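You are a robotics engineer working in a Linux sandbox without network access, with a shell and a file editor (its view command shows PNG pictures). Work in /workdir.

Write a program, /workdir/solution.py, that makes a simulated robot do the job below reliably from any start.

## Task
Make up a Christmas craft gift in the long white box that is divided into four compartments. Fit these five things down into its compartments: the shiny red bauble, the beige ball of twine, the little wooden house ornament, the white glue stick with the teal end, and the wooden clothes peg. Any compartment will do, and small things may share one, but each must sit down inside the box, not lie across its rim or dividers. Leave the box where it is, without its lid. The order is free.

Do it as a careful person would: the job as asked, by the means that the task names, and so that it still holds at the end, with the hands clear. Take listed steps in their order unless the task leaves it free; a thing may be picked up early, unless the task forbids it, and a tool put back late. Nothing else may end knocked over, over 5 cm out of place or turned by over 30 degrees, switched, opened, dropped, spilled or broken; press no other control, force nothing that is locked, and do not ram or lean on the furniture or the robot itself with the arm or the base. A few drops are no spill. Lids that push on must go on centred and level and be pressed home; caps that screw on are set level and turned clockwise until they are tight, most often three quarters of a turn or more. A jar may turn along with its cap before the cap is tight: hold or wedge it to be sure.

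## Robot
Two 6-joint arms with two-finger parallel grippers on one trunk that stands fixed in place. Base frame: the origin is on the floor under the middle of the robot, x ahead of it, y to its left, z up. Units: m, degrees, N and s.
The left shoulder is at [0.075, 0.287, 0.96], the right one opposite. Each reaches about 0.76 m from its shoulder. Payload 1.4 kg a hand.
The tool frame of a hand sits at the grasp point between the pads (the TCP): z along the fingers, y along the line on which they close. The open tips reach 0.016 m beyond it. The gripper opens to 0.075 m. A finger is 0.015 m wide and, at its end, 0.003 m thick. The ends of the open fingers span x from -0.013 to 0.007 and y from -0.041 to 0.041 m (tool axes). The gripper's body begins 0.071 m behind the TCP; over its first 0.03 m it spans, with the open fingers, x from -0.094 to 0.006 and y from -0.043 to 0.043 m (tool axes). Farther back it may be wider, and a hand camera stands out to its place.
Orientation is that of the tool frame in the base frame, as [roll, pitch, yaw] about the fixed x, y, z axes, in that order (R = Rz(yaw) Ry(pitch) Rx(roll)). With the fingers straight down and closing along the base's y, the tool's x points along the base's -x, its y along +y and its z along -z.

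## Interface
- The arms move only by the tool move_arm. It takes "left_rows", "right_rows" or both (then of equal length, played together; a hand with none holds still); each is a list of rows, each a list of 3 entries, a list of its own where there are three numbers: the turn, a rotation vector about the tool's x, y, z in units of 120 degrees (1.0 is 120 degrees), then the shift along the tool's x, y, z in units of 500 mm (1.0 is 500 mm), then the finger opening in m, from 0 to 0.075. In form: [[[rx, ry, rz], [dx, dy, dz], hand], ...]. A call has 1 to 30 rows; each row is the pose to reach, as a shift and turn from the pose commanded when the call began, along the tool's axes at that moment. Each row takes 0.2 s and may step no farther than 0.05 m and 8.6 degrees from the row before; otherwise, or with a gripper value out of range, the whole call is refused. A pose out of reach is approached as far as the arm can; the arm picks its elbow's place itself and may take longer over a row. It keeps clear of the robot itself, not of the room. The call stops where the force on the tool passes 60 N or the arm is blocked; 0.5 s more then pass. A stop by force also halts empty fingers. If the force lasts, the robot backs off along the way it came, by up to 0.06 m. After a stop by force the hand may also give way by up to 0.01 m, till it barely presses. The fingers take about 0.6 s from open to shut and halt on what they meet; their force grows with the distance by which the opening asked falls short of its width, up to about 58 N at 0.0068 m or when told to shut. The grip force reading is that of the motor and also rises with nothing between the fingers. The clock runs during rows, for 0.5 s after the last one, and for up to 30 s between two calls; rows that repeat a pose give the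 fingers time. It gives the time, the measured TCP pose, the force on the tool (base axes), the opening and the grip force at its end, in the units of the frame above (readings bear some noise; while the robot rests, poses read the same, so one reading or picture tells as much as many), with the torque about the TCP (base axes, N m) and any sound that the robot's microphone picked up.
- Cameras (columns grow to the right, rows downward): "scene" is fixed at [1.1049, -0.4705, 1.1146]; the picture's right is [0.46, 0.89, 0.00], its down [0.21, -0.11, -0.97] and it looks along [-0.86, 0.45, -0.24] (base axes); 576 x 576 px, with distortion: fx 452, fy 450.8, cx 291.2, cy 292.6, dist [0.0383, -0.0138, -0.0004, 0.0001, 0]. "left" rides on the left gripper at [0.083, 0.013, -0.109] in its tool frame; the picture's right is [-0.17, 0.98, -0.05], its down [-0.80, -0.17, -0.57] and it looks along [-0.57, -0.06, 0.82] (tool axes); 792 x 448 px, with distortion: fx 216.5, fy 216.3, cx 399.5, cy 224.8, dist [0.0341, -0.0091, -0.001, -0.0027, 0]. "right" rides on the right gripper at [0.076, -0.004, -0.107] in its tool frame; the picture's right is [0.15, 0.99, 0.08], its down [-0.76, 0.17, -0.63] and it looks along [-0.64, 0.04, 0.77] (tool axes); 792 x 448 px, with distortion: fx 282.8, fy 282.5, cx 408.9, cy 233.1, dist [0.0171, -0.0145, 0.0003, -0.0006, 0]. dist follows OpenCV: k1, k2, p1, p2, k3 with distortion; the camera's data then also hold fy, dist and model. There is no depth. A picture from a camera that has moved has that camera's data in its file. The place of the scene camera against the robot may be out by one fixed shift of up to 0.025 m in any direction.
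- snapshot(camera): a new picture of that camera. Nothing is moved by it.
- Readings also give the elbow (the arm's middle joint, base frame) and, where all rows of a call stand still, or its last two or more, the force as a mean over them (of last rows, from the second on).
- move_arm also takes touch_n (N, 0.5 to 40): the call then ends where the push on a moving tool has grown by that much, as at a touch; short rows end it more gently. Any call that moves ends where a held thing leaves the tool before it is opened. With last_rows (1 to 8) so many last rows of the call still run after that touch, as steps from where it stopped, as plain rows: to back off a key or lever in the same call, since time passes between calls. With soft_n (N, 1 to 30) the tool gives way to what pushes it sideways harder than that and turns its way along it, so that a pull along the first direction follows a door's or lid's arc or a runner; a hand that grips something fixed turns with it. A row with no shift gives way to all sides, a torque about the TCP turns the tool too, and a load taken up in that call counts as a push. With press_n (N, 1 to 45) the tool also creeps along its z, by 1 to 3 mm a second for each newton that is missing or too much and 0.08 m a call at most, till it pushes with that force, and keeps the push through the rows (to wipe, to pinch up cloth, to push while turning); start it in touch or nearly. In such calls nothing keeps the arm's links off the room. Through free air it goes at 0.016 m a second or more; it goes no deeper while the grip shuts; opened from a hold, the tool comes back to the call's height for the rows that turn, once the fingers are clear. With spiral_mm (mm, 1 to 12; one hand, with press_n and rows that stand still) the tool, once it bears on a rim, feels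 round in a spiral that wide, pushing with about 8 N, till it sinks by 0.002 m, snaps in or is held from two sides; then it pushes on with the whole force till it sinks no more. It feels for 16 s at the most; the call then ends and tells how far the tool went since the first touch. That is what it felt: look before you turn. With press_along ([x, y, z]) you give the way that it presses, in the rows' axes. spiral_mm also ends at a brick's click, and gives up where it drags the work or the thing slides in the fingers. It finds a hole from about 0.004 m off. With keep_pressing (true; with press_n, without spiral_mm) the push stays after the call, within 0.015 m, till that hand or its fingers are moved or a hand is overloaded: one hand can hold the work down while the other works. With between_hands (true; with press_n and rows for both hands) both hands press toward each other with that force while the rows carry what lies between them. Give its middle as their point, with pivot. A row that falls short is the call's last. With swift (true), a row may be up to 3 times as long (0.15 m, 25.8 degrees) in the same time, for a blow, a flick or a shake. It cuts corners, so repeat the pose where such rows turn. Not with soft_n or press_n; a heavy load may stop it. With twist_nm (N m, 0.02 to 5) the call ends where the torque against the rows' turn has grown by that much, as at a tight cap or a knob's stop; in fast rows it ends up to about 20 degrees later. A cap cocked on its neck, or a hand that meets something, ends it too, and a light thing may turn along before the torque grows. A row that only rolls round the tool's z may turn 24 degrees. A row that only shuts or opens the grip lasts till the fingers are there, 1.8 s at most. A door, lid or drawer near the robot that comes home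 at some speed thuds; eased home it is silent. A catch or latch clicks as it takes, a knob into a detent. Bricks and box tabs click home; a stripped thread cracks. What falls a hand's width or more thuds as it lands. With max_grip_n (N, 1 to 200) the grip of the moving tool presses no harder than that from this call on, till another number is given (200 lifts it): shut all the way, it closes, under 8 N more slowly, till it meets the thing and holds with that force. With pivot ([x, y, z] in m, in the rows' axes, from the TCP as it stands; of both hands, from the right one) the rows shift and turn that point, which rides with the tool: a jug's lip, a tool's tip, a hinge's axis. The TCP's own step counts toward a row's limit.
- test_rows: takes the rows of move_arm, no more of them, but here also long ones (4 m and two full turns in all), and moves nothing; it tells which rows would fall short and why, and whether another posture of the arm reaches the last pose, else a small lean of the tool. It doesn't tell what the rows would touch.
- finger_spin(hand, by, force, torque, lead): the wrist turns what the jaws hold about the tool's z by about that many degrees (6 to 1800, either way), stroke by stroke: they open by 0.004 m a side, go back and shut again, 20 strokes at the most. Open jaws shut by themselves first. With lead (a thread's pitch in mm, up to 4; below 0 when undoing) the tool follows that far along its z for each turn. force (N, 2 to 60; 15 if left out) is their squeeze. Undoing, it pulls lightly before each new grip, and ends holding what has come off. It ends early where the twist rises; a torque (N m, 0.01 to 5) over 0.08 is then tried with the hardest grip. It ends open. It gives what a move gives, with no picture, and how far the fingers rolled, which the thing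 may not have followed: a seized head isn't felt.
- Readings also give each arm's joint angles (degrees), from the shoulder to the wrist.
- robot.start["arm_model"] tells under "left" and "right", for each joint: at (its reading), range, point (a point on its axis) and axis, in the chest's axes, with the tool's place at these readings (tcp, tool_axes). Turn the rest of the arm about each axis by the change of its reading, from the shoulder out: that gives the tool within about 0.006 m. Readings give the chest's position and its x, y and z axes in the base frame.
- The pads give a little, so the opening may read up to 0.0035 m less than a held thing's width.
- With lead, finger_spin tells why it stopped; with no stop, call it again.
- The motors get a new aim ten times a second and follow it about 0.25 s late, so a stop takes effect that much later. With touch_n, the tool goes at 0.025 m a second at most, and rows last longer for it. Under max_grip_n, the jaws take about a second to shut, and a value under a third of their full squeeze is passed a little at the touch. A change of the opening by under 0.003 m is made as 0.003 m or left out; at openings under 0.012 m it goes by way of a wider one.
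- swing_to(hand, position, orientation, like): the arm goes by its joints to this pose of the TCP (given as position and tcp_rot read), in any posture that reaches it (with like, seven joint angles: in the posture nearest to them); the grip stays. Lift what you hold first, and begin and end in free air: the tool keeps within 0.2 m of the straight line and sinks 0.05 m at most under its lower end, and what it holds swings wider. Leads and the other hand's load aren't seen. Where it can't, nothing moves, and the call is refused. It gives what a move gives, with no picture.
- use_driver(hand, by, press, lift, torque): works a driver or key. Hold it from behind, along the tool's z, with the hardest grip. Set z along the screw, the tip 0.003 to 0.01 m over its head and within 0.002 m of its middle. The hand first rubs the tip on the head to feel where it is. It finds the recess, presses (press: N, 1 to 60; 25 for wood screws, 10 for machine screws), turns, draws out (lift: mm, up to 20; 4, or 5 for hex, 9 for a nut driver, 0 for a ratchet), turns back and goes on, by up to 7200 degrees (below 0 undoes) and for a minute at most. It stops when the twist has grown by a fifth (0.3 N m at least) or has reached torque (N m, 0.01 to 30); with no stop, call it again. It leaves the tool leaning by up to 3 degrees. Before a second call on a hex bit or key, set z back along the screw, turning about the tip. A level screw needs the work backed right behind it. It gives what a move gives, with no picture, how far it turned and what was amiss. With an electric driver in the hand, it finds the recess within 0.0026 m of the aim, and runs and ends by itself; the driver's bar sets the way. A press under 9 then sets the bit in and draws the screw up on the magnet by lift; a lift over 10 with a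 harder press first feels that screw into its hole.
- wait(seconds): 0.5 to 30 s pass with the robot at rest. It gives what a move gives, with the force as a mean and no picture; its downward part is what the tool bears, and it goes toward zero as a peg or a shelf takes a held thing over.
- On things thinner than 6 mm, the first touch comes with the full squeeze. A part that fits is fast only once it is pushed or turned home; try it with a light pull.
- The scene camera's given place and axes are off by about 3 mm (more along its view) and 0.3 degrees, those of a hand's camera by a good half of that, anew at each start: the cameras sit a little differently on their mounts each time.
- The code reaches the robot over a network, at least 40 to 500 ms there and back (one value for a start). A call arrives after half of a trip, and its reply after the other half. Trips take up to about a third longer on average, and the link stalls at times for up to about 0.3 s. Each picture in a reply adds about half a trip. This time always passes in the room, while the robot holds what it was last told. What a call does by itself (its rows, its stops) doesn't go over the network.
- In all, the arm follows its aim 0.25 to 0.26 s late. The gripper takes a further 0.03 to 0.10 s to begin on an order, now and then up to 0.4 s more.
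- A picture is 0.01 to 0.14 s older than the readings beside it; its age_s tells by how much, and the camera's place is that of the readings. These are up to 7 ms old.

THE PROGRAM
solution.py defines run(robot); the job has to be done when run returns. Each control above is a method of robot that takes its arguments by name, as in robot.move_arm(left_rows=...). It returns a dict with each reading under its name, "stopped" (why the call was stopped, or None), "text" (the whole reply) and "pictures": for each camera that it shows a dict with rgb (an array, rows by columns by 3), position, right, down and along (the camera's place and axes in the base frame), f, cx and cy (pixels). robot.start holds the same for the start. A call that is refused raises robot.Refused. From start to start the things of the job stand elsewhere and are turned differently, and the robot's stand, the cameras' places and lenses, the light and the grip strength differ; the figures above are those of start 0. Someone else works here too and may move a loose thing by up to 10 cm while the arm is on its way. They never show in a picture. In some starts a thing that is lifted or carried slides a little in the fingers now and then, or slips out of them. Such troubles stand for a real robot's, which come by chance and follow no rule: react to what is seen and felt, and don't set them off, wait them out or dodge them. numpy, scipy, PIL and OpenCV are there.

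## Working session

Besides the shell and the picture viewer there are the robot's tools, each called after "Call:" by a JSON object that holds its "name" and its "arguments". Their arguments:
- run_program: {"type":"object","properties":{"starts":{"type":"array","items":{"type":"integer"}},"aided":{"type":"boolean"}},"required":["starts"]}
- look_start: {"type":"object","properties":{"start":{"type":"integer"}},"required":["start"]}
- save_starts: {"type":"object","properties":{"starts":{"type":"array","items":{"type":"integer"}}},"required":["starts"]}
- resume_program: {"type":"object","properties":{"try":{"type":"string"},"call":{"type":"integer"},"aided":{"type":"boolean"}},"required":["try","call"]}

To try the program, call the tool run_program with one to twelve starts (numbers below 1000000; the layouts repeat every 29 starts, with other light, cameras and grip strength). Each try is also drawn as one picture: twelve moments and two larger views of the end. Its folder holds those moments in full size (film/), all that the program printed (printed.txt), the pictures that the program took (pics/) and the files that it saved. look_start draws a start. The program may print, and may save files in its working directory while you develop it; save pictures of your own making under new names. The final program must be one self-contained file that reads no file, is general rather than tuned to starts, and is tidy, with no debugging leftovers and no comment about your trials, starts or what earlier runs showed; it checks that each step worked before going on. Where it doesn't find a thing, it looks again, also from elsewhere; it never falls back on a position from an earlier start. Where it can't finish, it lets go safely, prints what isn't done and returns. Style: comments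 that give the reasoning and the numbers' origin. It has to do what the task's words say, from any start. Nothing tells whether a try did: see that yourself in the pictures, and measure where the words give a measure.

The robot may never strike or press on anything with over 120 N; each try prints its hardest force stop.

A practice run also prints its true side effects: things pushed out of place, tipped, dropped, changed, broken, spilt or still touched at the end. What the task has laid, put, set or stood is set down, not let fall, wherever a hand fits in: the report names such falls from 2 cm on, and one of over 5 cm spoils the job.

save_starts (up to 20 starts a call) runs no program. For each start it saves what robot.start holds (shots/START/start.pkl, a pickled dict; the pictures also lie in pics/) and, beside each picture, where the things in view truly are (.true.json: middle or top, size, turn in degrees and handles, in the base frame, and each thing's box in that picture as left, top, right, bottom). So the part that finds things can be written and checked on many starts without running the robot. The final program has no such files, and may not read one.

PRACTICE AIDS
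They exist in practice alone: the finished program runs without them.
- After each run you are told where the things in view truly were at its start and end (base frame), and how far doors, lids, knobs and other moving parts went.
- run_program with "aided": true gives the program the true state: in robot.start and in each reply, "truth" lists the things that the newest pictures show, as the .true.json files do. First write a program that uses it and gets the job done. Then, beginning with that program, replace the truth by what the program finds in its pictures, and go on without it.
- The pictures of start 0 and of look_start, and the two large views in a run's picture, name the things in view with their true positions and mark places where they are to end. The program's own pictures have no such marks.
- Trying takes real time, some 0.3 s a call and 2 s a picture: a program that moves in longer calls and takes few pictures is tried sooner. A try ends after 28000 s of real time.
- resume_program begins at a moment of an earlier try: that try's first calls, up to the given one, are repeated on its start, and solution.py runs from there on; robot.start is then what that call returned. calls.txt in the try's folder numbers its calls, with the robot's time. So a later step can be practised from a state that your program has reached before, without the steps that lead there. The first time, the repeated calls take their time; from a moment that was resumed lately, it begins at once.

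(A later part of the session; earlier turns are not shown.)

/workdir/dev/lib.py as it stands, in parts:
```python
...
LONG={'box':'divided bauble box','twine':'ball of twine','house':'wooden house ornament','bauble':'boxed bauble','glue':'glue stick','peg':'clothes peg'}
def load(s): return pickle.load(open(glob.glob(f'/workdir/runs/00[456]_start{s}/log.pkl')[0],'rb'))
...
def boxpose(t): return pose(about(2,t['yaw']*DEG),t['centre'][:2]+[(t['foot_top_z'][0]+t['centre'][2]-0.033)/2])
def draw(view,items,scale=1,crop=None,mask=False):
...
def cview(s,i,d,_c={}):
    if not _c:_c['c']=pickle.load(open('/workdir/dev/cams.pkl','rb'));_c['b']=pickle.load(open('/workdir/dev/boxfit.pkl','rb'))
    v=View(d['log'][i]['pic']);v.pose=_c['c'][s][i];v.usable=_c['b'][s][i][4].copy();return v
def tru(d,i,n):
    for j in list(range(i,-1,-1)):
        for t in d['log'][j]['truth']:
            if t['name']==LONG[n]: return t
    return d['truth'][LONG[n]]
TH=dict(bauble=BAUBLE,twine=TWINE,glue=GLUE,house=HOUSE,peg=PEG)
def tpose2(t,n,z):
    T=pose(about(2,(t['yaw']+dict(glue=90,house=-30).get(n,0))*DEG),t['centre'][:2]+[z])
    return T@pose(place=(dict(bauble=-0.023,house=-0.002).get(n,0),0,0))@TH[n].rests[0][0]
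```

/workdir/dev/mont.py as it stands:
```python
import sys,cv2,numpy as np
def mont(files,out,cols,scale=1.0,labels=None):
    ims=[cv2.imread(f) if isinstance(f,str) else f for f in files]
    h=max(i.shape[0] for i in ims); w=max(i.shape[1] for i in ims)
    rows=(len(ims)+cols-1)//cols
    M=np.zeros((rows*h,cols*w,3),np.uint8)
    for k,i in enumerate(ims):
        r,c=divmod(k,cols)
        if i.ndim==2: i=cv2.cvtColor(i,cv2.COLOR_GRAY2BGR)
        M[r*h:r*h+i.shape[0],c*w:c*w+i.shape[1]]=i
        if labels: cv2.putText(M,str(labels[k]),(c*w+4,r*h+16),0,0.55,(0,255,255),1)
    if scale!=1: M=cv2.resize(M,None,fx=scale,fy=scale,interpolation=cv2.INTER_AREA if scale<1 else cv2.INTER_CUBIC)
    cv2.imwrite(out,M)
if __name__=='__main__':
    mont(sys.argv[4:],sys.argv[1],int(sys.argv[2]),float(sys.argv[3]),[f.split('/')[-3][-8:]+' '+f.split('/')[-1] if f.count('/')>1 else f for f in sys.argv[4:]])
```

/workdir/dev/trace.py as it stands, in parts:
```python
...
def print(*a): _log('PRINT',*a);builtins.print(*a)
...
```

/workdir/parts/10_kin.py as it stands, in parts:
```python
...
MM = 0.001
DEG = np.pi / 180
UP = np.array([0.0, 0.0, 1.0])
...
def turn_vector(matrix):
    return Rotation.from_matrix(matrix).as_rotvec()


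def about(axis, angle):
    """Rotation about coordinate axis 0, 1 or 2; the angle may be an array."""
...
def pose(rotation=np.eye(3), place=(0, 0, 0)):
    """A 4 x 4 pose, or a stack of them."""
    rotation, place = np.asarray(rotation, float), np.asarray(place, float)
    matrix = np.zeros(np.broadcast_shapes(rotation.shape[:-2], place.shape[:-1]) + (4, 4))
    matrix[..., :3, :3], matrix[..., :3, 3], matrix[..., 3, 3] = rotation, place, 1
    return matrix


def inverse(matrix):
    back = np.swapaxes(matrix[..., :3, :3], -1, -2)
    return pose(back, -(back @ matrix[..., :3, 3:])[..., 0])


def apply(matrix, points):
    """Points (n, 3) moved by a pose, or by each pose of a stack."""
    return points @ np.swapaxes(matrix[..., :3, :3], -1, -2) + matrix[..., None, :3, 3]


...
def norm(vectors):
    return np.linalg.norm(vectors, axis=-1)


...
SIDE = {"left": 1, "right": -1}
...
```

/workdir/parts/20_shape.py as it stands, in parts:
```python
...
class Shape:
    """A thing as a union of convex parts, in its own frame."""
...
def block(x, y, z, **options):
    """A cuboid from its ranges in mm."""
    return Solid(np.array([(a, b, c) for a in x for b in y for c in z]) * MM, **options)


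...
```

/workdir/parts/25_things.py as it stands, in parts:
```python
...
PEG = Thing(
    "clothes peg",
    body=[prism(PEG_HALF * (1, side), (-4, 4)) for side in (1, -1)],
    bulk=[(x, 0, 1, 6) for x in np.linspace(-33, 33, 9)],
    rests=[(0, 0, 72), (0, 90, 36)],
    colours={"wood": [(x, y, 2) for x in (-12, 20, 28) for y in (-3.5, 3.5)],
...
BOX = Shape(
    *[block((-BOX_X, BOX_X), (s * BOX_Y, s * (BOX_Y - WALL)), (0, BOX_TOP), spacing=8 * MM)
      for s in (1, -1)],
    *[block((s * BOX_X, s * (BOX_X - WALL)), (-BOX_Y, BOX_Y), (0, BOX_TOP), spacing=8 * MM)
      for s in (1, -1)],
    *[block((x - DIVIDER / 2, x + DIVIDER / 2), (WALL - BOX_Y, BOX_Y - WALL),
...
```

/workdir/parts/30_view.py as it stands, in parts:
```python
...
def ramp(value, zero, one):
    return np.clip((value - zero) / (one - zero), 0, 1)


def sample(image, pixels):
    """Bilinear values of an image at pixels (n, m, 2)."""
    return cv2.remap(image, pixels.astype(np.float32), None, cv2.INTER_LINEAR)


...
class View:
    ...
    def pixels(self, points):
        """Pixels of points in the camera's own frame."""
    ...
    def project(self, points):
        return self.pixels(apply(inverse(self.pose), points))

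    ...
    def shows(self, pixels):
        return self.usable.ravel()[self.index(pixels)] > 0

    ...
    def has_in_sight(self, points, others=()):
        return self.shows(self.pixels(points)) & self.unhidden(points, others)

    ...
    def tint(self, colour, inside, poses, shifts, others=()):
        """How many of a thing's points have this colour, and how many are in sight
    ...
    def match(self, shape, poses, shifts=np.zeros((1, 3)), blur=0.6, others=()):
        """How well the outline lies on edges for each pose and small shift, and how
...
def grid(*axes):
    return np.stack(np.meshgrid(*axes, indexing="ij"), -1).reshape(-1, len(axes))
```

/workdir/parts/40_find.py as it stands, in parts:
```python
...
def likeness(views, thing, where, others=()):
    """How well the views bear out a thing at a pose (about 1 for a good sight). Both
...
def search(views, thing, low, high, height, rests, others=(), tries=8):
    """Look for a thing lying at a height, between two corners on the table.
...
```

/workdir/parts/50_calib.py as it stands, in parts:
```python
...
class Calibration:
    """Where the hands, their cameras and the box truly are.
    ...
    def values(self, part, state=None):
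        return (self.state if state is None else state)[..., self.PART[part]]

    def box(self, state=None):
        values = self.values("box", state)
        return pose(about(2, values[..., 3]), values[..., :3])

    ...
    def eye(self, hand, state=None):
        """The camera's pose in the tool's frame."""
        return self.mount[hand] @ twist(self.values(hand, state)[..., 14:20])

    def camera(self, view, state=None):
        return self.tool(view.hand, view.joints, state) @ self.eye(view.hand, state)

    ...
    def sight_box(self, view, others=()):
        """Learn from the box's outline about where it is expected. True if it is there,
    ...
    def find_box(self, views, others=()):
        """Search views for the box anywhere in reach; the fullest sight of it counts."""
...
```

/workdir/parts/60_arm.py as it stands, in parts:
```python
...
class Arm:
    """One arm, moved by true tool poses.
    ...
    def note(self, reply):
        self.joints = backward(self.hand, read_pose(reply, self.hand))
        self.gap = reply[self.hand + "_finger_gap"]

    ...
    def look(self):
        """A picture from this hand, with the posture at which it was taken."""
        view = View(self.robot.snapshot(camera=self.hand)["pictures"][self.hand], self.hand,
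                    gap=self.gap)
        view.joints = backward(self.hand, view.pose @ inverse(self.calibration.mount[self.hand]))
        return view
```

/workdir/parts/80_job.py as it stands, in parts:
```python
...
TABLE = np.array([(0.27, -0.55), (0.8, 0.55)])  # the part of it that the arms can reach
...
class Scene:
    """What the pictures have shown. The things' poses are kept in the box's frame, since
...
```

```bash
cd /workdir && cat > dev/replay.py <<'E'
from lib import *
class Done(Exception): pass
class Fake:
    def __init__(s,run): s.rec=pickle.load(open(glob.glob(f'/workdir/runs/{run}/rec.pkl')[-1],'rb'));s.start=s.rec[0];s.n=0
    def move_arm(s,**k): s.n+=1;return s.rec[s.n]
    def snapshot(s,**k): s.n+=1;return s.rec[s.n]
def views(run,upto=10**9):
    """calibrated views of a run: dict call->view, and the calibration"""
    R=Fake(run);cal=Calibration(R.start);sc=Scene(cal);A={h:Arm(R,h,cal) for h in SIDE};V={};own=[]
    for n,r in enumerate(R.rec[1:upto+1],1):
        if 'left_position' in r:
            for a in A.values(): a.note(r)
            continue
        h=list(r['pictures'])[0];R.n=n-1;v=sc.look(A[h],fingers=len(V)<6);v.n=n;V[n]=v;v.truth={t['name']:t for t in r.get('truth',[])}
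        if len(V)<=6:
            own.append(v)
            if len(own)==3: cal.find_box(own[::-1]);own=[]
        else: cal.sight_box(v)
        if len(V)==6:
            for w in V.values(): w.pose=cal.camera(w);w.box=cal.box()
        v.box=cal.box()
    return V,cal,R
def true_in(v,name,R):
    t={**{t['name']:t for t in R.start['truth']},**v.truth};B=boxpose(t[LONG['box']])
    if B[:3,0]@v.box[:3,0]<0: B=B@pose(about(2,np.pi))
    return v.box@inverse(B)@tpose2(t[LONG[name]],name,B[2,3])
E
cat > dev/t7.py <<'E'
from replay import *
V,cal,R=views('007_start0',13);V=list(V.values());B=cal.box();O=[(BOX,B)]
T=true_in(V[-1],'peg',R);print(T[:3,3]);ims=[]
for rests in PEG.rests:
    F=search(V,PEG,*TABLE,B[2,3],rests,O)
    for sc,W in F[:5]: print(round(sc,2),W[:3,3]/MM,[round(float(likeness([v],PEG,W,O)),2) for v in V])
    W=F[0][1]
    ims+=[draw(v,[(PEG.body,W,(0,255,0))]*k,4,(v.project(W[None,:3,3])[0],45)) for k in(1,) for v in V if v.shows(v.project(W[None,:3,3]))[0]]
mont(ims,'dev/m1.png',4)
E
python dev/t7.py
```

```text
[ 0.34 -0.16  0.78]
0.62 [737.66 325.08 774.92] [0.0, 0.67, 0.0, 0.0, 1.5, 0.22]
0.61 [757.27 234.76 775.64] [1.22, 1.23, 0.0, 0.0, 0.0, 0.0]
0.6 [742.22 326.1  775.4 ] [0.0, 0.83, 0.51, 0.0, 1.09, 0.23]
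0.57 [757.59 235.61 775.39] [1.1, 1.04, 0.0, 0.0, 0.0, 0.0]
0.49 [ 336.41 -165.84  775.35] [0.57, 0.62, 0.86, 0.04, 0.0, 0.32]
0.76 [742.79 328.28 777.35] [0.0, 1.05, 0.48, 0.0, 1.12, 0.35]
0.62 [ 805.99 -256.65  778.09] [0.0, 0.0, 0.0, 0.0, 1.98, 0.0]
0.6 [754.49 231.68 777.87] [1.07, 1.15, 0.0, 0.0, 0.0, 0.0]
0.6 [755.74 229.86 777.71] [1.19, 1.01, 0.0, 0.0, 0.0, 0.0]
0.53 [ 791.22 -257.1   778.04] [0.0, 0.0, 0.0, 0.13, 1.68, 0.0]
```

View /workdir/dev/m1.png

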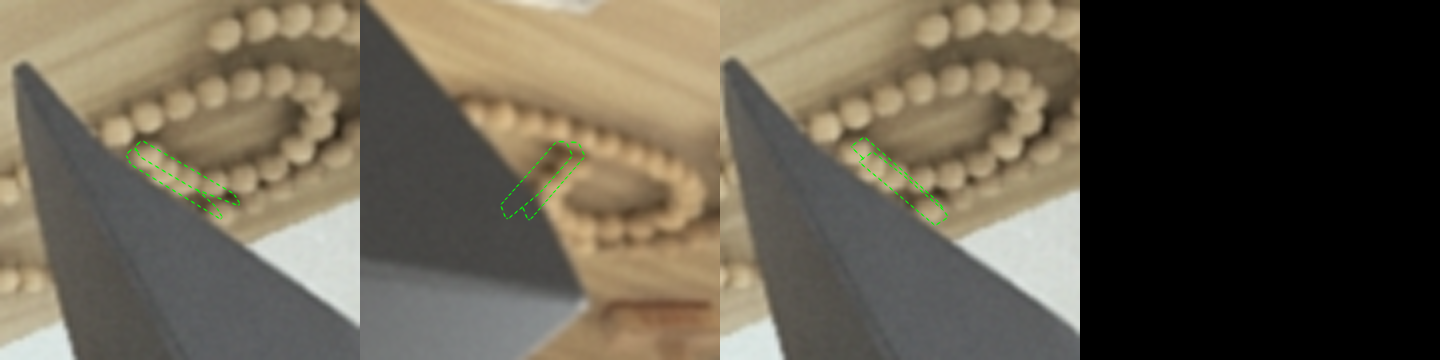

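```bash
cd /workdir && cat > dev/t7.py <<'E'
from replay import *
V,cal,R=views('007_start0',13);V=list(V.values());B=cal.box();O=[(BOX,B)]
T=true_in(V[-1],'peg',R);print(T[:3,3]);ims=[]
W=search(V,PEG,T[:2,3]-.02,T[:2,3]+.02,B[2,3],PEG.rests[0],O)[0][1]
for k in (0,1): ims+=[draw(v,[(PEG.body,W,(0,255,0))]*k,3,(v.project(W[None,:3,3])[0],45)) for v in V]
for v in V:
    sh=grid(*[np.arange(-2, 3) * MM] * 2, [0]);e,s=v.match(PEG.body,W[None],sh,.8,O);j=e.argmax()
    print(e.max().round(2),s.mean().round(2),{c:(v.tint(c,p,W[None],sh)[:,0,j]).round(2) for c,p in PEG.colours.items()})
mont(ims,'dev/m1.png',6)
E
python dev/t7.py
```

```text
[ 0.34 -0.16  0.78]
0.11 1.0 {'wood': array([6., 6.]), 'spring': array([0.91, 1.  ]), 'slit': array([0.74, 4.  ])}
0.11 0.89 {'wood': array([6., 6.]), 'spring': array([0.5, 1. ]), 'slit': array([4., 4.])}
0.16 1.0 {'wood': array([6., 6.]), 'spring': array([1., 1.]), 'slit': array([4., 4.])}
0.18 1.0 {'wood': array([6., 6.]), 'spring': array([0., 1.]), 'slit': array([1.22, 4.  ])}
0.0 0.0 {'wood': array([0., 0.]), 'spring': array([0., 0.]), 'slit': array([0., 0.])}
0.09 0.49 {'wood': array([3., 3.]), 'spring': array([0., 0.]), 'slit': array([0., 2.])}
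```

View /workdir/dev/m1.png

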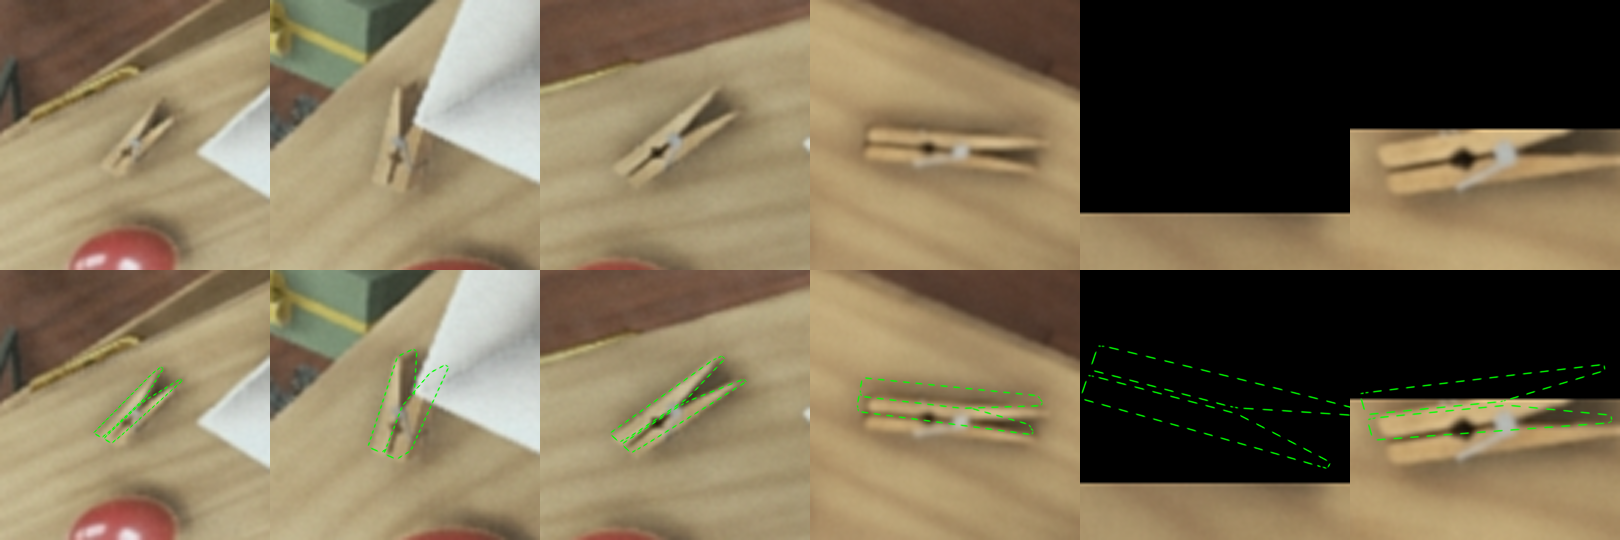

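```bash
cd /workdir && cat > dev/t7.py <<'E'
from replay import *
V,cal,R=views('007_start0',13);V=list(V.values());B=cal.box();O=[(BOX,B)]
print(cal.state[-4:]/[MM,MM,MM,DEG]);print(cal.values('left')[:20]/np.r_[[DEG]*8,[MM]*3,[DEG]*3,[MM]*3,[DEG]*3]);print(cal.values('right')[:20]/np.r_[[DEG]*8,[MM]*3,[DEG]*3,[MM]*3,[DEG]*3])
ims=[draw(v,[(BOX,B,(255,0,0))]+[(TH[n].body,true_in(v,n,R),(0,255,0)) for n in TH],1.2,mask=True) for v in V[2:]]
for v in V: print(np.ravel(v.match(BOX,B[None])))
mont(ims,'dev/m1.png',2)
E
python dev/t7.py
```

```text
[458.61  29.35 771.47  14.25]
[ 0.    0.03  0.03  2.43  0.49  2.56  0.33  1.59  0.06 -0.    0.53 -0.16 -1.06  0.01  1.77  0.88 -0.88  0.11  0.06  0.23]
[-0.01 -0.12 -0.03  1.34 -1.48 -1.81  0.32  1.61 -0.02 -0.01 -3.03  0.27 -1.32 -0.04  1.15 -1.04  0.95  0.28  0.12  0.03]
[0.29 0.69]
[0.34 0.94]
[0.25 0.98]
[0.32 0.68]
[0.38 0.89]
[0.45 0.93]
```

View /workdir/dev/m1.png

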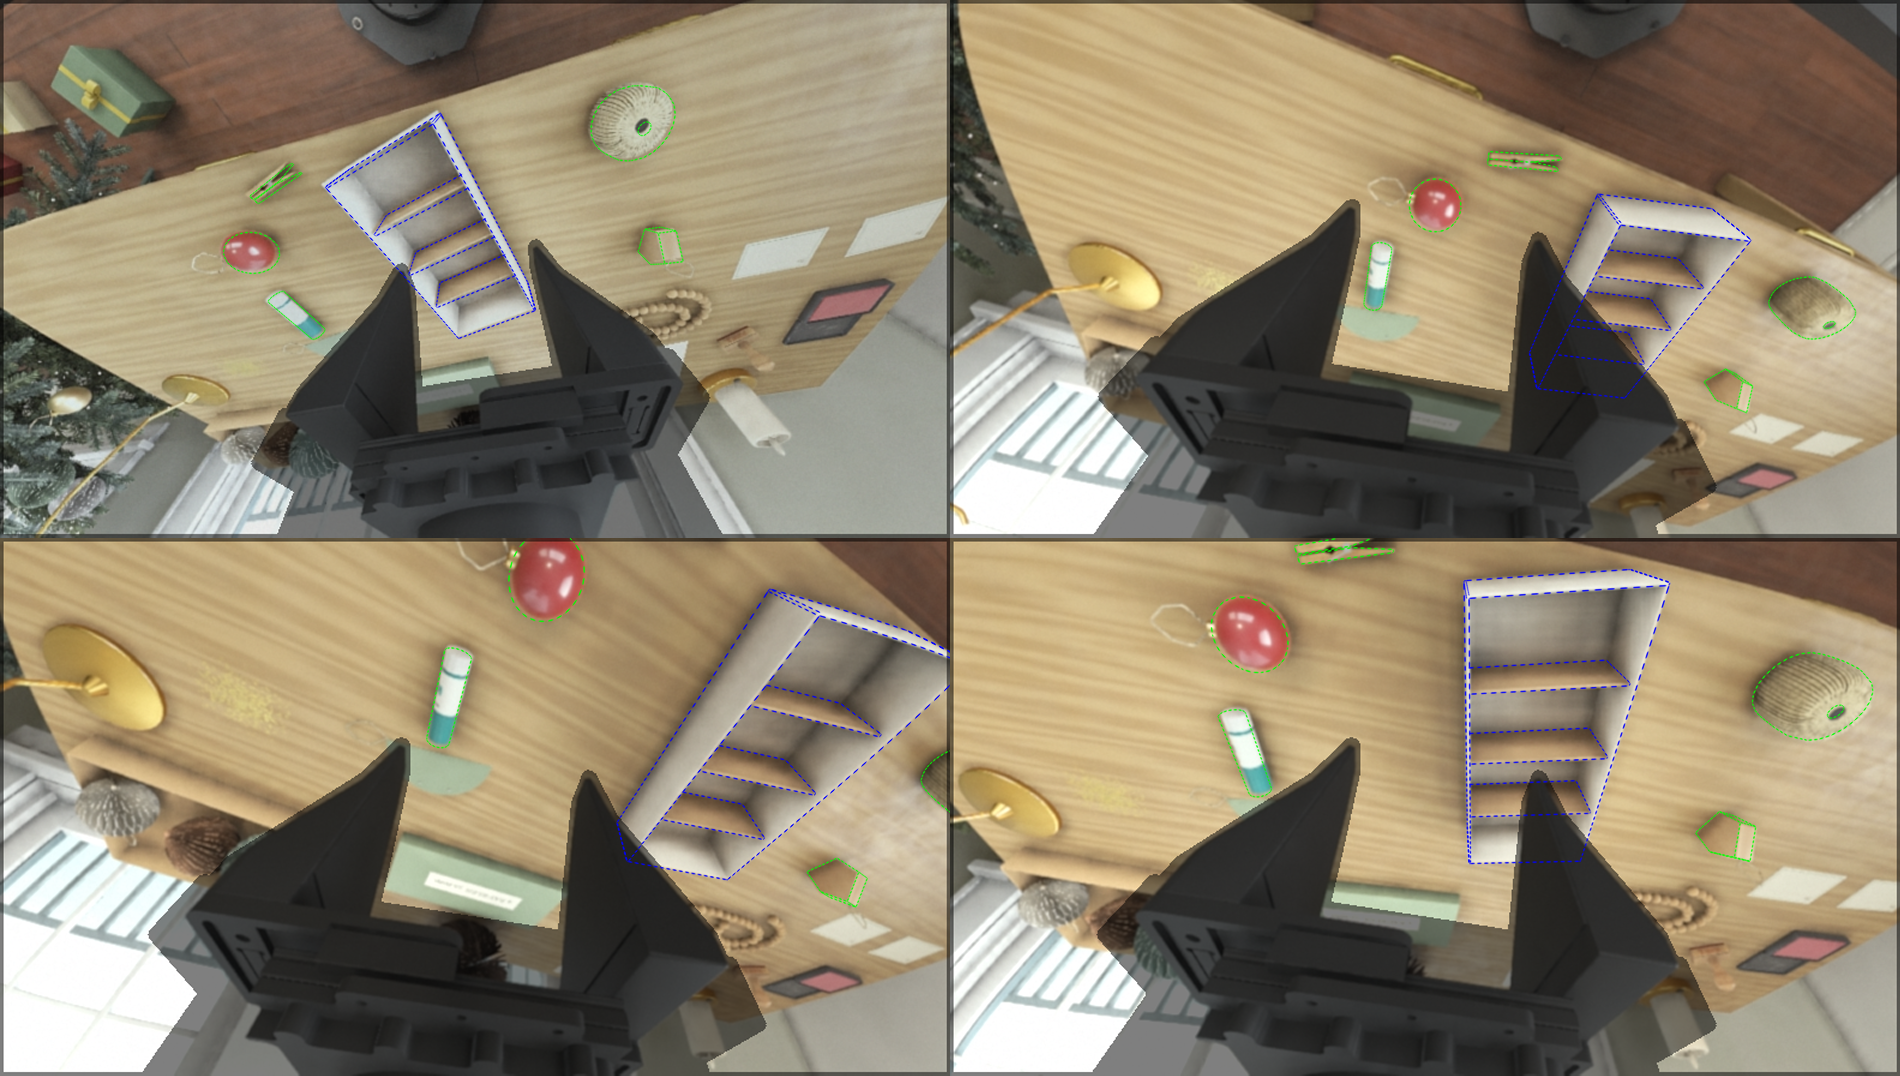

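```bash
cd /workdir && cat > dev/peg3.py <<'E'
from lib import *
def work(s):
    d=load(s);B=boxpose(d['truth'][LONG['box']]);out=[];L=d['log']
    sets=[[i for i,l in enumerate(L) if l['tag']=='survey']]+[[i] for i,l in enumerate(L) if l['tag'] in('clothes peg hi','clothes peg lo','wooden house ornament hi','glue stick hi')]
    for I in sets:
        V=[cview(s,i,d) for i in I];T=tpose2(tru(d,I[-1],'peg'),'peg',B[2,3])
        O=[(BOX,B)]+[(TH[n].body,tpose2(tru(d,I[-1],n),n,B[2,3])) for n in TH if n!='peg']
        for k,rests in enumerate(PEG.rests):
            F=search(V,PEG,*TABLE,B[2,3],rests,O)
            out+=[(s,I,L[I[0]]['tag'],k,False,sc,W) for sc,W in F if norm((W-T)[:2,3])>.05][:4]
        F=search(V,PEG,T[:2,3]-.02,T[:2,3]+.02,B[2,3],PEG.rests[0],O)
        if F and L[I[0]]['tag'][0] in 'sc': out.append((s,I,L[I[0]]['tag'],0,True,*F[0]))
    return out
if __name__=='__main__':
    from multiprocessing import Pool
    R=sum(Pool(2).map(work,range(14),1),[]);pickle.dump(R,open('dev/peg3.pkl','wb'))
E
time python dev/peg3.py; cat > dev/peg4.py <<'E'
from lib import *
R=pickle.load(open('dev/peg3.pkl','rb'));P=[]
G=grid(np.arange(-14,14.1,.5)*MM,np.arange(-46,46.1,.5)*MM,[4*MM])[:,[1,0,2]].reshape(57,185,3)
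for s in range(14):
    d=load(s);C={}
    for r in R:
        if r[0]!=s: continue
        ps=[]
        for i in r[1]:
            if i not in C:C[i]=cview(s,i,d)
            v=C[i];px=v.project(apply(r[6],G.reshape(-1,3))).reshape(57,185,2);ps.append((sample(v.rgb,px),v.shows(px)))
        P.append((r,ps))
pickle.dump(P,open('dev/peg4.pkl','wb'))
for tag in sorted({r[2] for r in R}):
    print(tag,'true',np.sort([r[5] for r in R if r[2]==tag and r[4]]))
    for k in (0,1): print('   false',k,np.sort([r[5] for r in R if r[2]==tag and not r[4] and r[3]==k])[::-1][:10])
T=[ps[0][0][...,::-1] for r,ps in P if r[4] and len(r[1])==1]
F=[ps[0][0][...,::-1] for r,ps in sorted(P,key=lambda p:-p[0][5]) if not r[4] and len(r[1])==1][:20]
mont([cv2.resize(x,None,fx=1.5,fy=1.5) for x in T+F],'dev/m1.png',6)
E
python dev/peg4.py
```

```text
clothes peg hi true [0.85 0.91 0.91 0.91 0.98 0.99 1.   1.02 1.05 1.1  1.11 1.24 1.31 1.53]
   false 0 [1.59 1.55 1.48 1.47 1.44 1.38 1.38 1.29 1.24 1.22]
   false 1 [2.06 1.98 1.76 1.73 1.63 1.53 1.41 1.38 1.34 1.32]
clothes peg lo true [0.8  0.82 0.92 0.97 1.04 1.06 1.12 1.13 1.2  1.28 1.29 1.3  1.31 1.44]
   false 0 [1.46 1.41 1.4  1.38 1.34 1.34 1.32 1.31 1.29 1.25]
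   false 1 [1.94 1.54 1.43 1.39 1.36 1.35 1.35 1.33 1.3  1.3 ]
glue stick hi true []
   false 0 [1.69 1.68 1.54 1.48 1.48 1.43 1.43 1.32 1.24 1.21]
   false 1 [2.19 2.04 1.9  1.83 1.81 1.72 1.61 1.53 1.46 1.14]
survey true [0.64 0.65 0.67 0.74 0.78 0.78 0.8  0.86 0.95 0.99 1.01 1.02 1.04 1.32]
   false 0 [0.69 0.69 0.65 0.63 0.61 0.6  0.53 0.52 0.5  0.5 ]
   false 1 [0.73 0.72 0.71 0.68 0.63 0.63 0.62 0.62 0.61 0.58]
wooden house ornament hi true []
   false 0 [1.4  1.36 1.35 1.35 1.34 1.3  1.3  1.3  1.29 1.24]
   false 1 [1.68 1.65 1.63 1.54 1.5  1.47 1.46 1.45 1.4  1.39]
real	3m18.955s
user	6m19.671s
sys	0m4.112s
```

View /workdir/dev/m1.png

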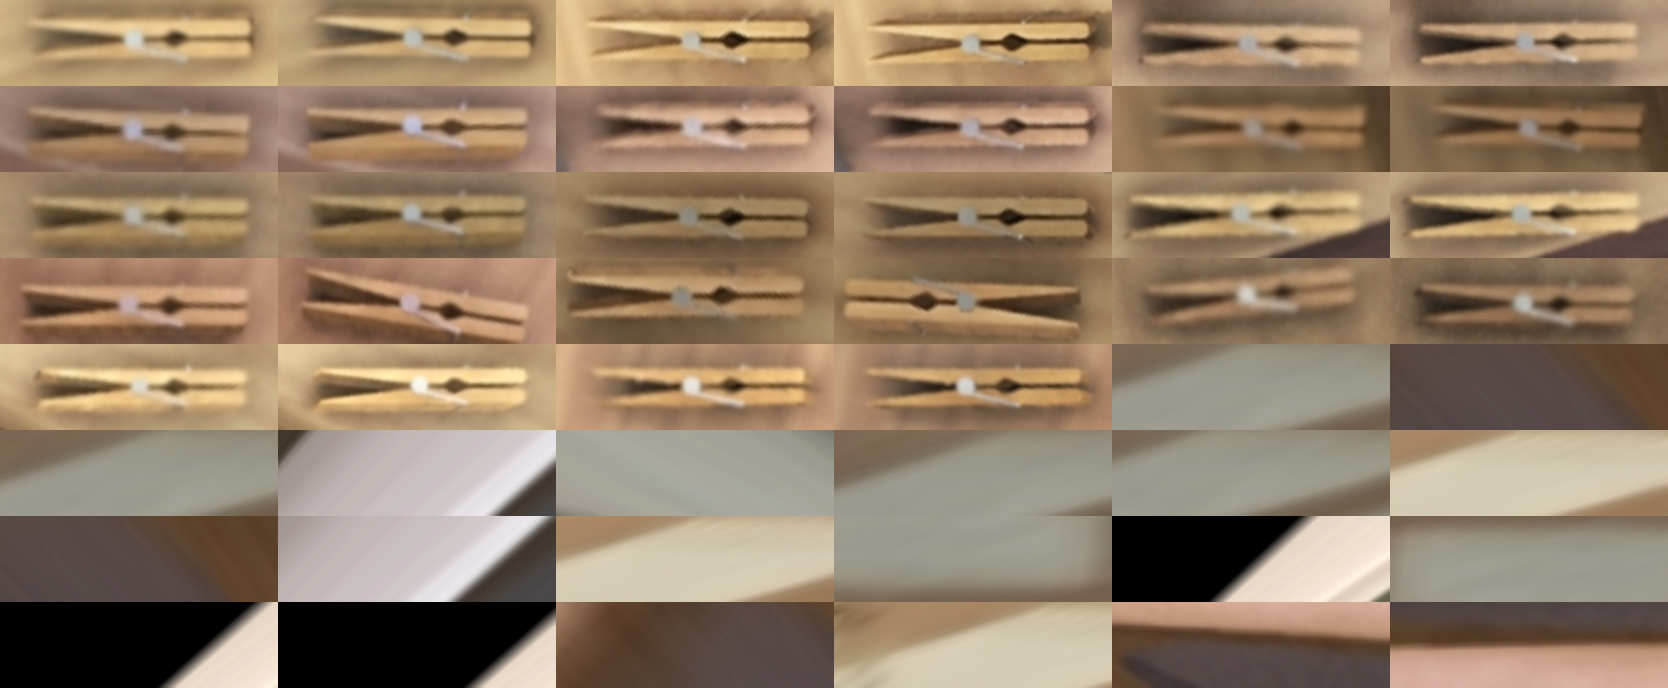

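```bash
cd /workdir && cat > dev/peg5.py <<'E'
from lib import *
P=pickle.load(open('dev/peg4.pkl','rb'))
def templ(dark,soft,W=9):
    y,x=np.meshgrid(np.arange(-W,W+.1,.5),np.arange(-32,32.1,.5),indexing='ij')
    inner=np.interp(x,[-36,-6,-2,2,7,11,15],[5.2,1,2.5,.7,.7,2.5,.7]);outer=np.interp(x,[-36,36],[6.6,5.5])
    t=ramp(outer-abs(y),-soft,soft)-dark*(ramp(inner-y,-soft,soft)-ramp(-inner-y,-soft,soft))
    return t.astype(np.float32)
for k,dark,soft in [(0,2,1.2),(.5,2,1.2),(.8,2,1.2),(1,2,1.2),(.8,1.5,1.2),(.8,2,2),(.8,1.7,1.6)]:
    t=templ(dark,soft);S=[]
    for r,ps in P:
        n=[cv2.matchTemplate(p[...,0].astype(np.float32)-k*p[...,2].astype(np.float32),t,cv2.TM_CCOEFF_NORMED)[6:15,24:33].max() for p,m in ps if m[15:42,30:155].mean()>.7]
        S.append((len(ps)>1,r[4],np.sum(n)/max(len(n),.3*len(ps),1)))
    S=np.array(S);print(k,dark,soft,*[f"| true {np.sort(S[(S[:,0]==m)&(S[:,1]==1),2])[[0,1,2,3,7,-1]]} false {np.sort(S[(S[:,0]==m)&(S[:,1]==0),2])[::-1][[0,1,2,5]]}" for m in (1,0)])
E
python dev/peg5.py
```

```text
0 2 1.2 | true [0.42 0.57 0.65 0.7  0.74 0.86] false [0.33 0.3  0.28 0.25] | true [0.31 0.4  0.41 0.65 0.81 0.89] false [0.26 0.24 0.15 0.06]
0.5 2 1.2 | true [0.45 0.64 0.69 0.73 0.78 0.86] false [0.33 0.31 0.29 0.25] | true [0.31 0.41 0.45 0.7  0.84 0.91] false [0.25 0.24 0.23 0.03]
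0.8 2 1.2 | true [0.43 0.54 0.61 0.66 0.73 0.83] false [0.32 0.31 0.3  0.26] | true [0.3  0.41 0.46 0.7  0.79 0.9 ] false [0.24 0.24 0.18 0.02]
1 2 1.2 | true [0.33 0.36 0.45 0.49 0.56 0.72] false [0.32 0.3  0.26 0.2 ] | true [0.27 0.37 0.43 0.5  0.63 0.83] false [0.23 0.22 0.12 0.02]
0.8 1.5 1.2 | true [0.38 0.51 0.59 0.63 0.71 0.82] false [0.27 0.26 0.25 0.22] | true [0.3  0.37 0.45 0.67 0.76 0.9 ] false [0.17 0.17 0.14 0.  ]
0.8 2 2 | true [0.48 0.56 0.66 0.69 0.74 0.83] false [0.38 0.37 0.36 0.31] | true [0.25 0.44 0.49 0.64 0.79 0.9 ] false [0.25 0.24 0.22 0.02]
0.8 1.7 1.6 | true [0.43 0.54 0.63 0.67 0.74 0.83] false [0.32 0.31 0.3  0.27] | true [0.28 0.41 0.48 0.68 0.79 0.89] false [0.21 0.2  0.18 0.  ]
```

```bash
cd /workdir && cat > dev/peg6.py <<'E'
from lib import *
def peg_pattern(step, flat):
    x, y = np.meshgrid(*[np.arange(-(size // step), size // step + 1) * step for size in (32, 9)], indexing="ij")
    if not flat: return np.float32(ramp(4-abs(y),-1.2,1.2))
    slit = np.interp(x, [-36, -6, -2, 2, 7, 11, 15], [5.2, 1, 2.5, 0.7, 0.7, 2.5, 0.7])
    wood = ramp(np.interp(x, [-36, 36], [6.6, 5.5]) - abs(y), -1.2, 1.2)
    return np.float32(wood - 2 * (ramp(slit - y, -1.2, 1.2) - ramp(-slit - y, -1.2, 1.2)))
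def peg_scores(views, frame, reach, step, pattern, others):
    """frame: pose of top face centre"""
    n=int(reach/MM/step/8)*8+8
    axes=[(np.arange(2*n+size)-n-size//2)*step*MM for size in pattern.shape]
    total=seen=0
    coarse=apply(frame,grid(*[np.linspace(-n,n,n//4+1)*step*MM]*2,[0]))
    for view in views:
        loc=apply(inverse(view.pose),coarse)
        sight=(view.has_in_sight(loc,others)&(norm(loc)<.45)).reshape(n//4+1,-1)
        if not sight.any(): continue
        sight=cv2.resize(np.float32(sight),(2*n+1,)*2)
        L=inverse(view.pose)@frame
        H=np.c_[L[:3,1]*step*MM,L[:3,0]*step*MM,L[:3]@[axes[0][0],axes[1][0],0,1]]
        K=np.array([[view.focal[0],0,view.centre[0]],[0,view.focal[1],view.centre[1]],[0,0,1]])
        m,_=cv2.initUndistortRectifyMap(K,view.lens,np.linalg.inv(H),np.eye(3),(len(axes[1]),len(axes[0])),cv2.CV_32FC2)
        top=cv2.remap(view.warm,m,None,cv2.INTER_LINEAR,borderMode=cv2.BORDER_REPLICATE)
        ncc=cv2.matchTemplate(top,pattern,cv2.TM_CCOEFF_NORMED)
        gain=cv2.matchTemplate(top,pattern,cv2.TM_CCOEFF)/pattern.var()/pattern.size
        total=total+sight*ncc*ramp(gain,0,G0);seen=seen+sight
    sc=total/np.maximum(seen,max(1,.3*len(views)))
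    if np.ndim(sc)==0: return 0,frame
    i,j=np.unravel_index(sc.argmax(),sc.shape)
    return sc[i,j],frame@pose(place=((i-n)*step*MM,(j-n)*step*MM,0))
G0=.1
def sp(V,mid,reach,z,O,flat=True):
    best=max((peg_scores(V,pose(about(2,a*DEG),np.r_[mid,z+(.008 if flat else .012)]),reach,1.5,peg_pattern(1.5,flat),O) for a in range(0,360 if flat else 180,5)),key=lambda x:x[0])
    return best[0],*max((peg_scores(V,best[1]@pose(about(2,a*DEG)),.003,.5,peg_pattern(.5,flat),O) for a in range(-4,5)),key=lambda x:x[0])
def work(s):
    d=load(s);B=boxpose(d['truth'][LONG['box']]);L=d['log'];o=f'{s:2d}'
    for I in [[i for i,l in enumerate(L) if l['tag']=='survey']]+[[i] for i,l in enumerate(L) if l['tag'] in('clothes peg hi','clothes peg lo','wooden house ornament hi')]:
        V=[cview(s,i,d) for i in I];T=tpose2(tru(d,I[-1],'peg'),'peg',B[2,3])
        for v in V: v.warm=np.log(np.maximum(v.rgb@np.float32([1,0,-.5]),0)+8)
        O=[(BOX,B)]+[(TH[n].body,tpose2(tru(d,I[-1],n),n,B[2,3])) for n in TH if n!='peg']
        mid,r=((.53,0),.5) if len(I)>1 else (V[0].pose[:2,3]+[.08,0],.16);t0=time.time()
        c,a,W=sp(V,mid,r,B[2,3],O);t1=time.time()-t0
        O.append((Shape(block((-50,50),(-25,25),(0,12))),T));f=sp(V,mid,r,B[2,3],O)[1];g=sp(V,mid,r,B[2,3],O,False)[1] if len(I)==1 else 0
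        o+=f' | {c:.2f} {a:.2f}/{f:.2f}/{g:.2f} e{min(99,norm((W-T)[:2,3])/MM):4.1f} a{turn_vector(W[:3,:3]@T[:3,:3].T)[2]/DEG:4.0f} {t1:.0f}s'
    print(o,flush=True)
if __name__=='__main__':
    from multiprocessing import Pool
    Pool(2).map(work,range(14),1)
E
time python dev/peg6.py
```

```text
 1 | 0.45 0.49/0.44/0.00 e 1.2 a  -1 27s | 0.51 0.55/0.55/0.52 e99.0 a-173 1s | 0.66 0.67/0.50/0.61 e 2.5 a   0 1s | 0.67 0.70/0.52/0.53 e 1.0 a   0 1s
 0 | 0.74 0.80/0.56/0.00 e 0.3 a  -0 27s | 0.48 0.50/0.50/0.58 e99.0 a-125 1s | 0.79 0.91/0.54/0.59 e 1.7 a  -0 1s | 0.79 0.90/0.42/0.59 e 0.2 a  -0 1s
 2 | 0.81 0.83/0.48/0.00 e 1.4 a   0 28s | 0.46 0.46/0.46/0.60 e99.0 a 180 0s | 0.79 0.86/0.54/0.58 e 1.0 a   0 0s | 0.86 0.89/0.55/0.58 e 2.1 a   0 0s
 3 | 0.73 0.83/0.45/0.00 e 1.4 a  -0 27s | 0.49 0.49/0.49/0.58 e99.0 a-152 0s | 0.82 0.87/0.54/0.85 e 0.9 a  -0 0s | 0.73 0.85/0.58/0.76 e 1.2 a  -0 0s
 5 | 0.68 0.73/0.47/0.00 e 1.9 a  -0 24s | 0.47 0.48/0.48/0.64 e99.0 a  59 0s | 0.74 0.85/0.49/0.87 e 1.8 a  -0 0s | 0.79 0.87/0.51/0.80 e 1.4 a  -0 0s
 4 | 0.80 0.85/0.43/0.00 e 0.6 a   1 25s | 0.45 0.41/0.41/0.51 e99.0 a  21 0s | 0.85 0.89/0.52/0.55 e 1.2 a   1 0s | 0.83 0.87/0.53/0.65 e 1.1 a   1 0s
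 6 | 0.76 0.80/0.53/0.00 e 1.2 a   1 23s | 0.46 0.49/0.49/0.58 e99.0 a 108 0s | 0.79 0.89/0.57/0.92 e 0.9 a   1 0s | 0.77 0.88/0.57/0.83 e 1.2 a   1 0s
 7 | 0.77 0.83/0.54/0.00 e 0.5 a  -0 25s | 0.45 0.47/0.47/0.69 e99.0 a  15 0s | 0.79 0.84/0.55/0.57 e 1.2 a  -0 0s | 0.76 0.82/0.55/0.57 e 0.4 a  -0 0s
 8 | 0.82 0.85/0.54/0.00 e 1.2 a   0 24s | 0.48 0.51/0.51/0.64 e99.0 a-128 0s | 0.84 0.87/0.60/0.55 e 0.8 a   0 0s | 0.86 0.89/0.57/0.56 e 0.4 a   0 0s
 9 | 0.76 0.79/0.48/0.00 e 0.4 a  -1 24s | 0.50 0.51/0.51/0.57 e99.0 a  47 0s | 0.84 0.88/0.49/0.34 e 0.9 a  -0 0s | 0.75 0.88/0.46/0.59 e 0.4 a  -1 0s
10 | 0.73 0.84/0.55/0.00 e 0.8 a  -0 25s | 0.49 0.50/0.50/0.65 e99.0 a   5 0s | 0.72 0.85/0.56/0.85 e 0.9 a  -0 1s | 0.75 0.87/0.55/0.74 e 0.6 a  -1 1s
11 | 0.65 0.66/0.43/0.00 e 2.1 a  -1 26s | 0.49 0.50/0.50/0.55 e99.0 a 131 1s | 0.84 0.85/0.50/0.65 e 2.6 a  -1 1s | 0.85 0.86/0.50/0.53 e 2.7 a  -1 1s
12 | 0.83 0.83/0.48/0.00 e 1.6 a   0 25s | 0.47 0.49/0.49/0.59 e99.0 a 137 0s | 0.87 0.89/0.52/0.69 e 1.0 a   0 0s | 0.87 0.89/0.55/0.67 e 1.8 a   0 0s
13 | 0.71 0.81/0.38/0.00 e 1.0 a  -0 25s | 0.44 0.44/0.44/0.56 e99.0 a 117 0s | 0.73 0.85/0.50/0.32 e 1.3 a  -0 0s | 0.66 0.83/0.55/0.42 e 1.3 a  -0 0s
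real	6m21.392s
user	11m2.914s
sys	1m27.503s
```

```bash
cd /workdir && cat > dev/peg6.py <<'E'
from lib import *
def top_view(views, points, others):
    total, weights = 0, 1e-4
    for view in views:
        local = apply(inverse(view.pose), points)
        few = local[::4, ::4]
        sight = view.has_in_sight(few.reshape(-1, 3), others).reshape(few.shape[:2])
        weight = cv2.resize(sight * (view.focal[0] * MM / norm(few)) ** 6, points.shape[1::-1])
        warmth = np.log(np.maximum(sample(view.rgb, view.pixels(local)) @ [1, 0, -0.5], 0) + 8)
        detail = warmth - cv2.GaussianBlur(warmth, (0, 0), HP * MM / norm(points[0, 1] - points[0, 0]))
        total, weights = total + weight * detail, weights + weight
    return np.float32(total / weights)
def peg_pattern(x, y):
    slit = np.interp(x, [-36, -6, -2, 2, 7, 11, 15], [5.2, 1, 2.5, 0.7, 0.7, 2.5, 0.7])
    wood = ramp(np.interp(x, [-36, 36], [6.6, 5.5]) - abs(y), -1.2, 1.2)
    return wood - 2 * (ramp(slit - y, -1.2, 1.2) - ramp(-slit - y, -1.2, 1.2))
def match_peg(views, low, high, height, step, headings, others):
    edge = int(34 * MM / step)
    axes = [np.arange(a - edge * step, b + edge * step, step) for a, b in zip(low, high)]
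    points = grid(*axes, [height + 8 * MM]).reshape(len(axes[0]), -1, 3)
    top = top_view(views, points, others)
    def weighted(image, weights):
        return cv2.filter2D(image, -1, weights.reshape(2 * edge + 1, -1))[edge:-edge, edge:-edge]
    found = []
    for heading in headings:
        x, y, _ = (grid(*[np.arange(-edge, edge + 1) * step / MM] * 2, [0]) @ about(2, heading)).T
        window = (abs(x) < 32) * (abs(y) < 9)
        window = window / window.sum()
        contrast = np.sqrt(weighted(top ** 2, window) - weighted(top, window) ** 2 + C0 ** 2)
        parts = [peg_pattern(x, y) + sign * peg_pattern(-x, y) for sign in (1, -1)]
        parts = [part - part @ window for part in parts]
        power = [part ** 2 @ window for part in parts]
        even, odd = (weighted(top, part * window) / p for part, p in zip(parts, power))
        score = np.sqrt(np.maximum(even, 0) * np.minimum(abs(odd),1.5*abs(even)) * sum(power)) / contrast
        i, j = np.unravel_index(score.argmax(), score.shape)
        found.append((score[i, j], pose(about(2, heading + np.pi * (odd[i, j] < 0)), points[i + edge, j + edge] - 4 * MM * UP)))
    return sorted(found, key=lambda peak: -peak[0])
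C0=.04;HP=float(sys.argv[1]) if len(sys.argv)>1 else 8
def sp(V,lo,hi,z,O):
    F=[]
    for c,W in match_peg(V,lo,hi,z,1.25*MM,np.arange(0,180,5)*DEG,O)[:3]:
        F.append((c,*match_peg(V,W[:2,3]-3*MM,W[:2,3]+3*MM,z,.5*MM,np.arctan2(W[1,0],W[0,0])+np.arange(-3,4)*DEG,O)[0]))
    return max(F,key=lambda f:f[1])
def work(s):
    d=load(s);B=boxpose(d['truth'][LONG['box']]);L=d['log'];o=f'{s:2d}'
    for I in [[i for i,l in enumerate(L) if l['tag']=='survey']]+[[i] for i,l in enumerate(L) if l['tag'] in('clothes peg hi','clothes peg lo','wooden house ornament hi')]:
        V=[cview(s,i,d) for i in I];T=tpose2(tru(d,I[-1],'peg'),'peg',B[2,3])
        O=[(BOX,B)]+[(TH[n].body,tpose2(tru(d,I[-1],n),n,B[2,3])) for n in TH if n!='peg']
        R=TABLE if len(I)>1 else V[0].pose[:2,3]+[.08,0]+np.array([[-.16],[.16]]);t0=time.time()
        c,a,W=sp(V,*R,B[2,3],O);t1=time.time()-t0
        O.append((Shape(block((-50,50),(-25,25),(0,12))),T));f=sp(V,*R,B[2,3],O)[1]
        o+=f' | {c:.2f} {a:.2f}/{f:.2f} e{min(99,norm((W-T)[:2,3])/MM):4.1f} a{turn_vector(W[:3,:3]@T[:3,:3].T)[2]/DEG:4.0f} {t1:.0f}s'
    print(o,flush=True)
if __name__=='__main__':
    from multiprocessing import Pool
    Pool(2).map(work,range(14),1)
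E
time python dev/peg6.py
```

```text
 0 | 0.60 0.61/0.61 e99.0 a 157 4s | 0.42 0.43/0.43 e99.0 a-130 1s | 0.65 0.80/0.45 e 1.4 a  -0 1s | 0.74 0.80/0.41 e 0.1 a  -0 1s
 1 | 0.72 0.73/0.62 e 1.8 a   0 4s | 0.54 0.60/0.60 e99.0 a-111 1s | 0.56 0.65/0.65 e73.7 a 164 1s | 0.62 0.64/0.61 e 0.9 a   0 1s
 2 | 0.61 0.61/0.52 e 1.5 a   0 4s | 0.49 0.49/0.49 e99.0 a-100 1s | 0.81 0.79/0.53 e 0.7 a   0 1s | 0.77 0.79/0.47 e 2.3 a   0 1s
 3 | 0.72 0.76/0.67 e 0.4 a   0 4s | 0.42 0.43/0.43 e99.0 a   3 1s | 0.65 0.80/0.49 e 1.1 a  -0 1s | 0.64 0.81/0.61 e 1.4 a  -0 1s
 4 | 0.78 0.81/0.60 e 1.1 a   1 4s | 0.43 0.51/0.51 e99.0 a -37 1s | 0.77 0.79/0.53 e 1.4 a   1 1s | 0.73 0.79/0.55 e 1.0 a   1 1s
 5 | 0.63 0.71/0.57 e 1.1 a  -0 4s | 0.44 0.44/0.44 e99.0 a 112 1s | 0.76 0.79/0.52 e 2.0 a  -0 1s | 0.77 0.80/0.54 e 1.2 a  -0 1s
 6 | 0.78 0.82/0.57 e 1.0 a   1 4s | 0.52 0.61/0.61 e99.0 a   4 1s | 0.77 0.82/0.43 e 0.9 a   1 1s | 0.72 0.79/0.46 e 1.3 a   1 1s
 7 | 0.81 0.80/0.56 e 0.4 a   0 4s | 0.39 0.40/0.40 e99.0 a 157 1s | 0.75 0.75/0.53 e 1.2 a   0 1s | 0.76 0.76/0.52 e 0.4 a   0 1s
 8 | 0.64 0.78/0.67 e 1.7 a   1 4s | 0.43 0.47/0.47 e99.0 a -63 1s | 0.77 0.79/0.51 e 1.2 a   0 1s | 0.80 0.82/0.47 e 0.7 a   0 1s
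 9 | 0.82 0.84/0.65 e 0.2 a   0 4s | 0.36 0.37/0.37 e99.0 a 112 1s | 0.80 0.83/0.55 e 1.0 a   0 1s | 0.76 0.81/0.56 e 0.2 a   0 1s
11 | 0.81 0.81/0.59 e 1.6 a  -1 4s | 0.54 0.38/0.38 e99.0 a   1 1s | 0.80 0.79/0.61 e 2.7 a  -1 1s | 0.77 0.82/0.58 e 2.7 a  -1 1s
10 | 0.70 0.77/0.67 e 1.1 a  -1 4s | 0.43 0.42/0.42 e99.0 a 160 1s | 0.61 0.75/0.55 e 0.9 a   0 1s | 0.66 0.77/0.53 e 0.4 a  -1 1s
13 | 0.73 0.81/0.59 e 0.6 a   0 4s | 0.42 0.38/0.38 e99.0 a  32 1s | 0.68 0.76/0.50 e 1.5 a   0 1s | 0.65 0.72/0.52 e 1.7 a   0 1s
12 | 0.83 0.79/0.53 e 1.3 a   0 4s | 0.51 0.55/0.55 e99.0 a -53 1s | 0.81 0.81/0.47 e 1.1 a   0 1s | 0.79 0.81/0.55 e 1.6 a   0 1s
real	1m43.383s
user	3m14.015s
sys	0m9.126s
```

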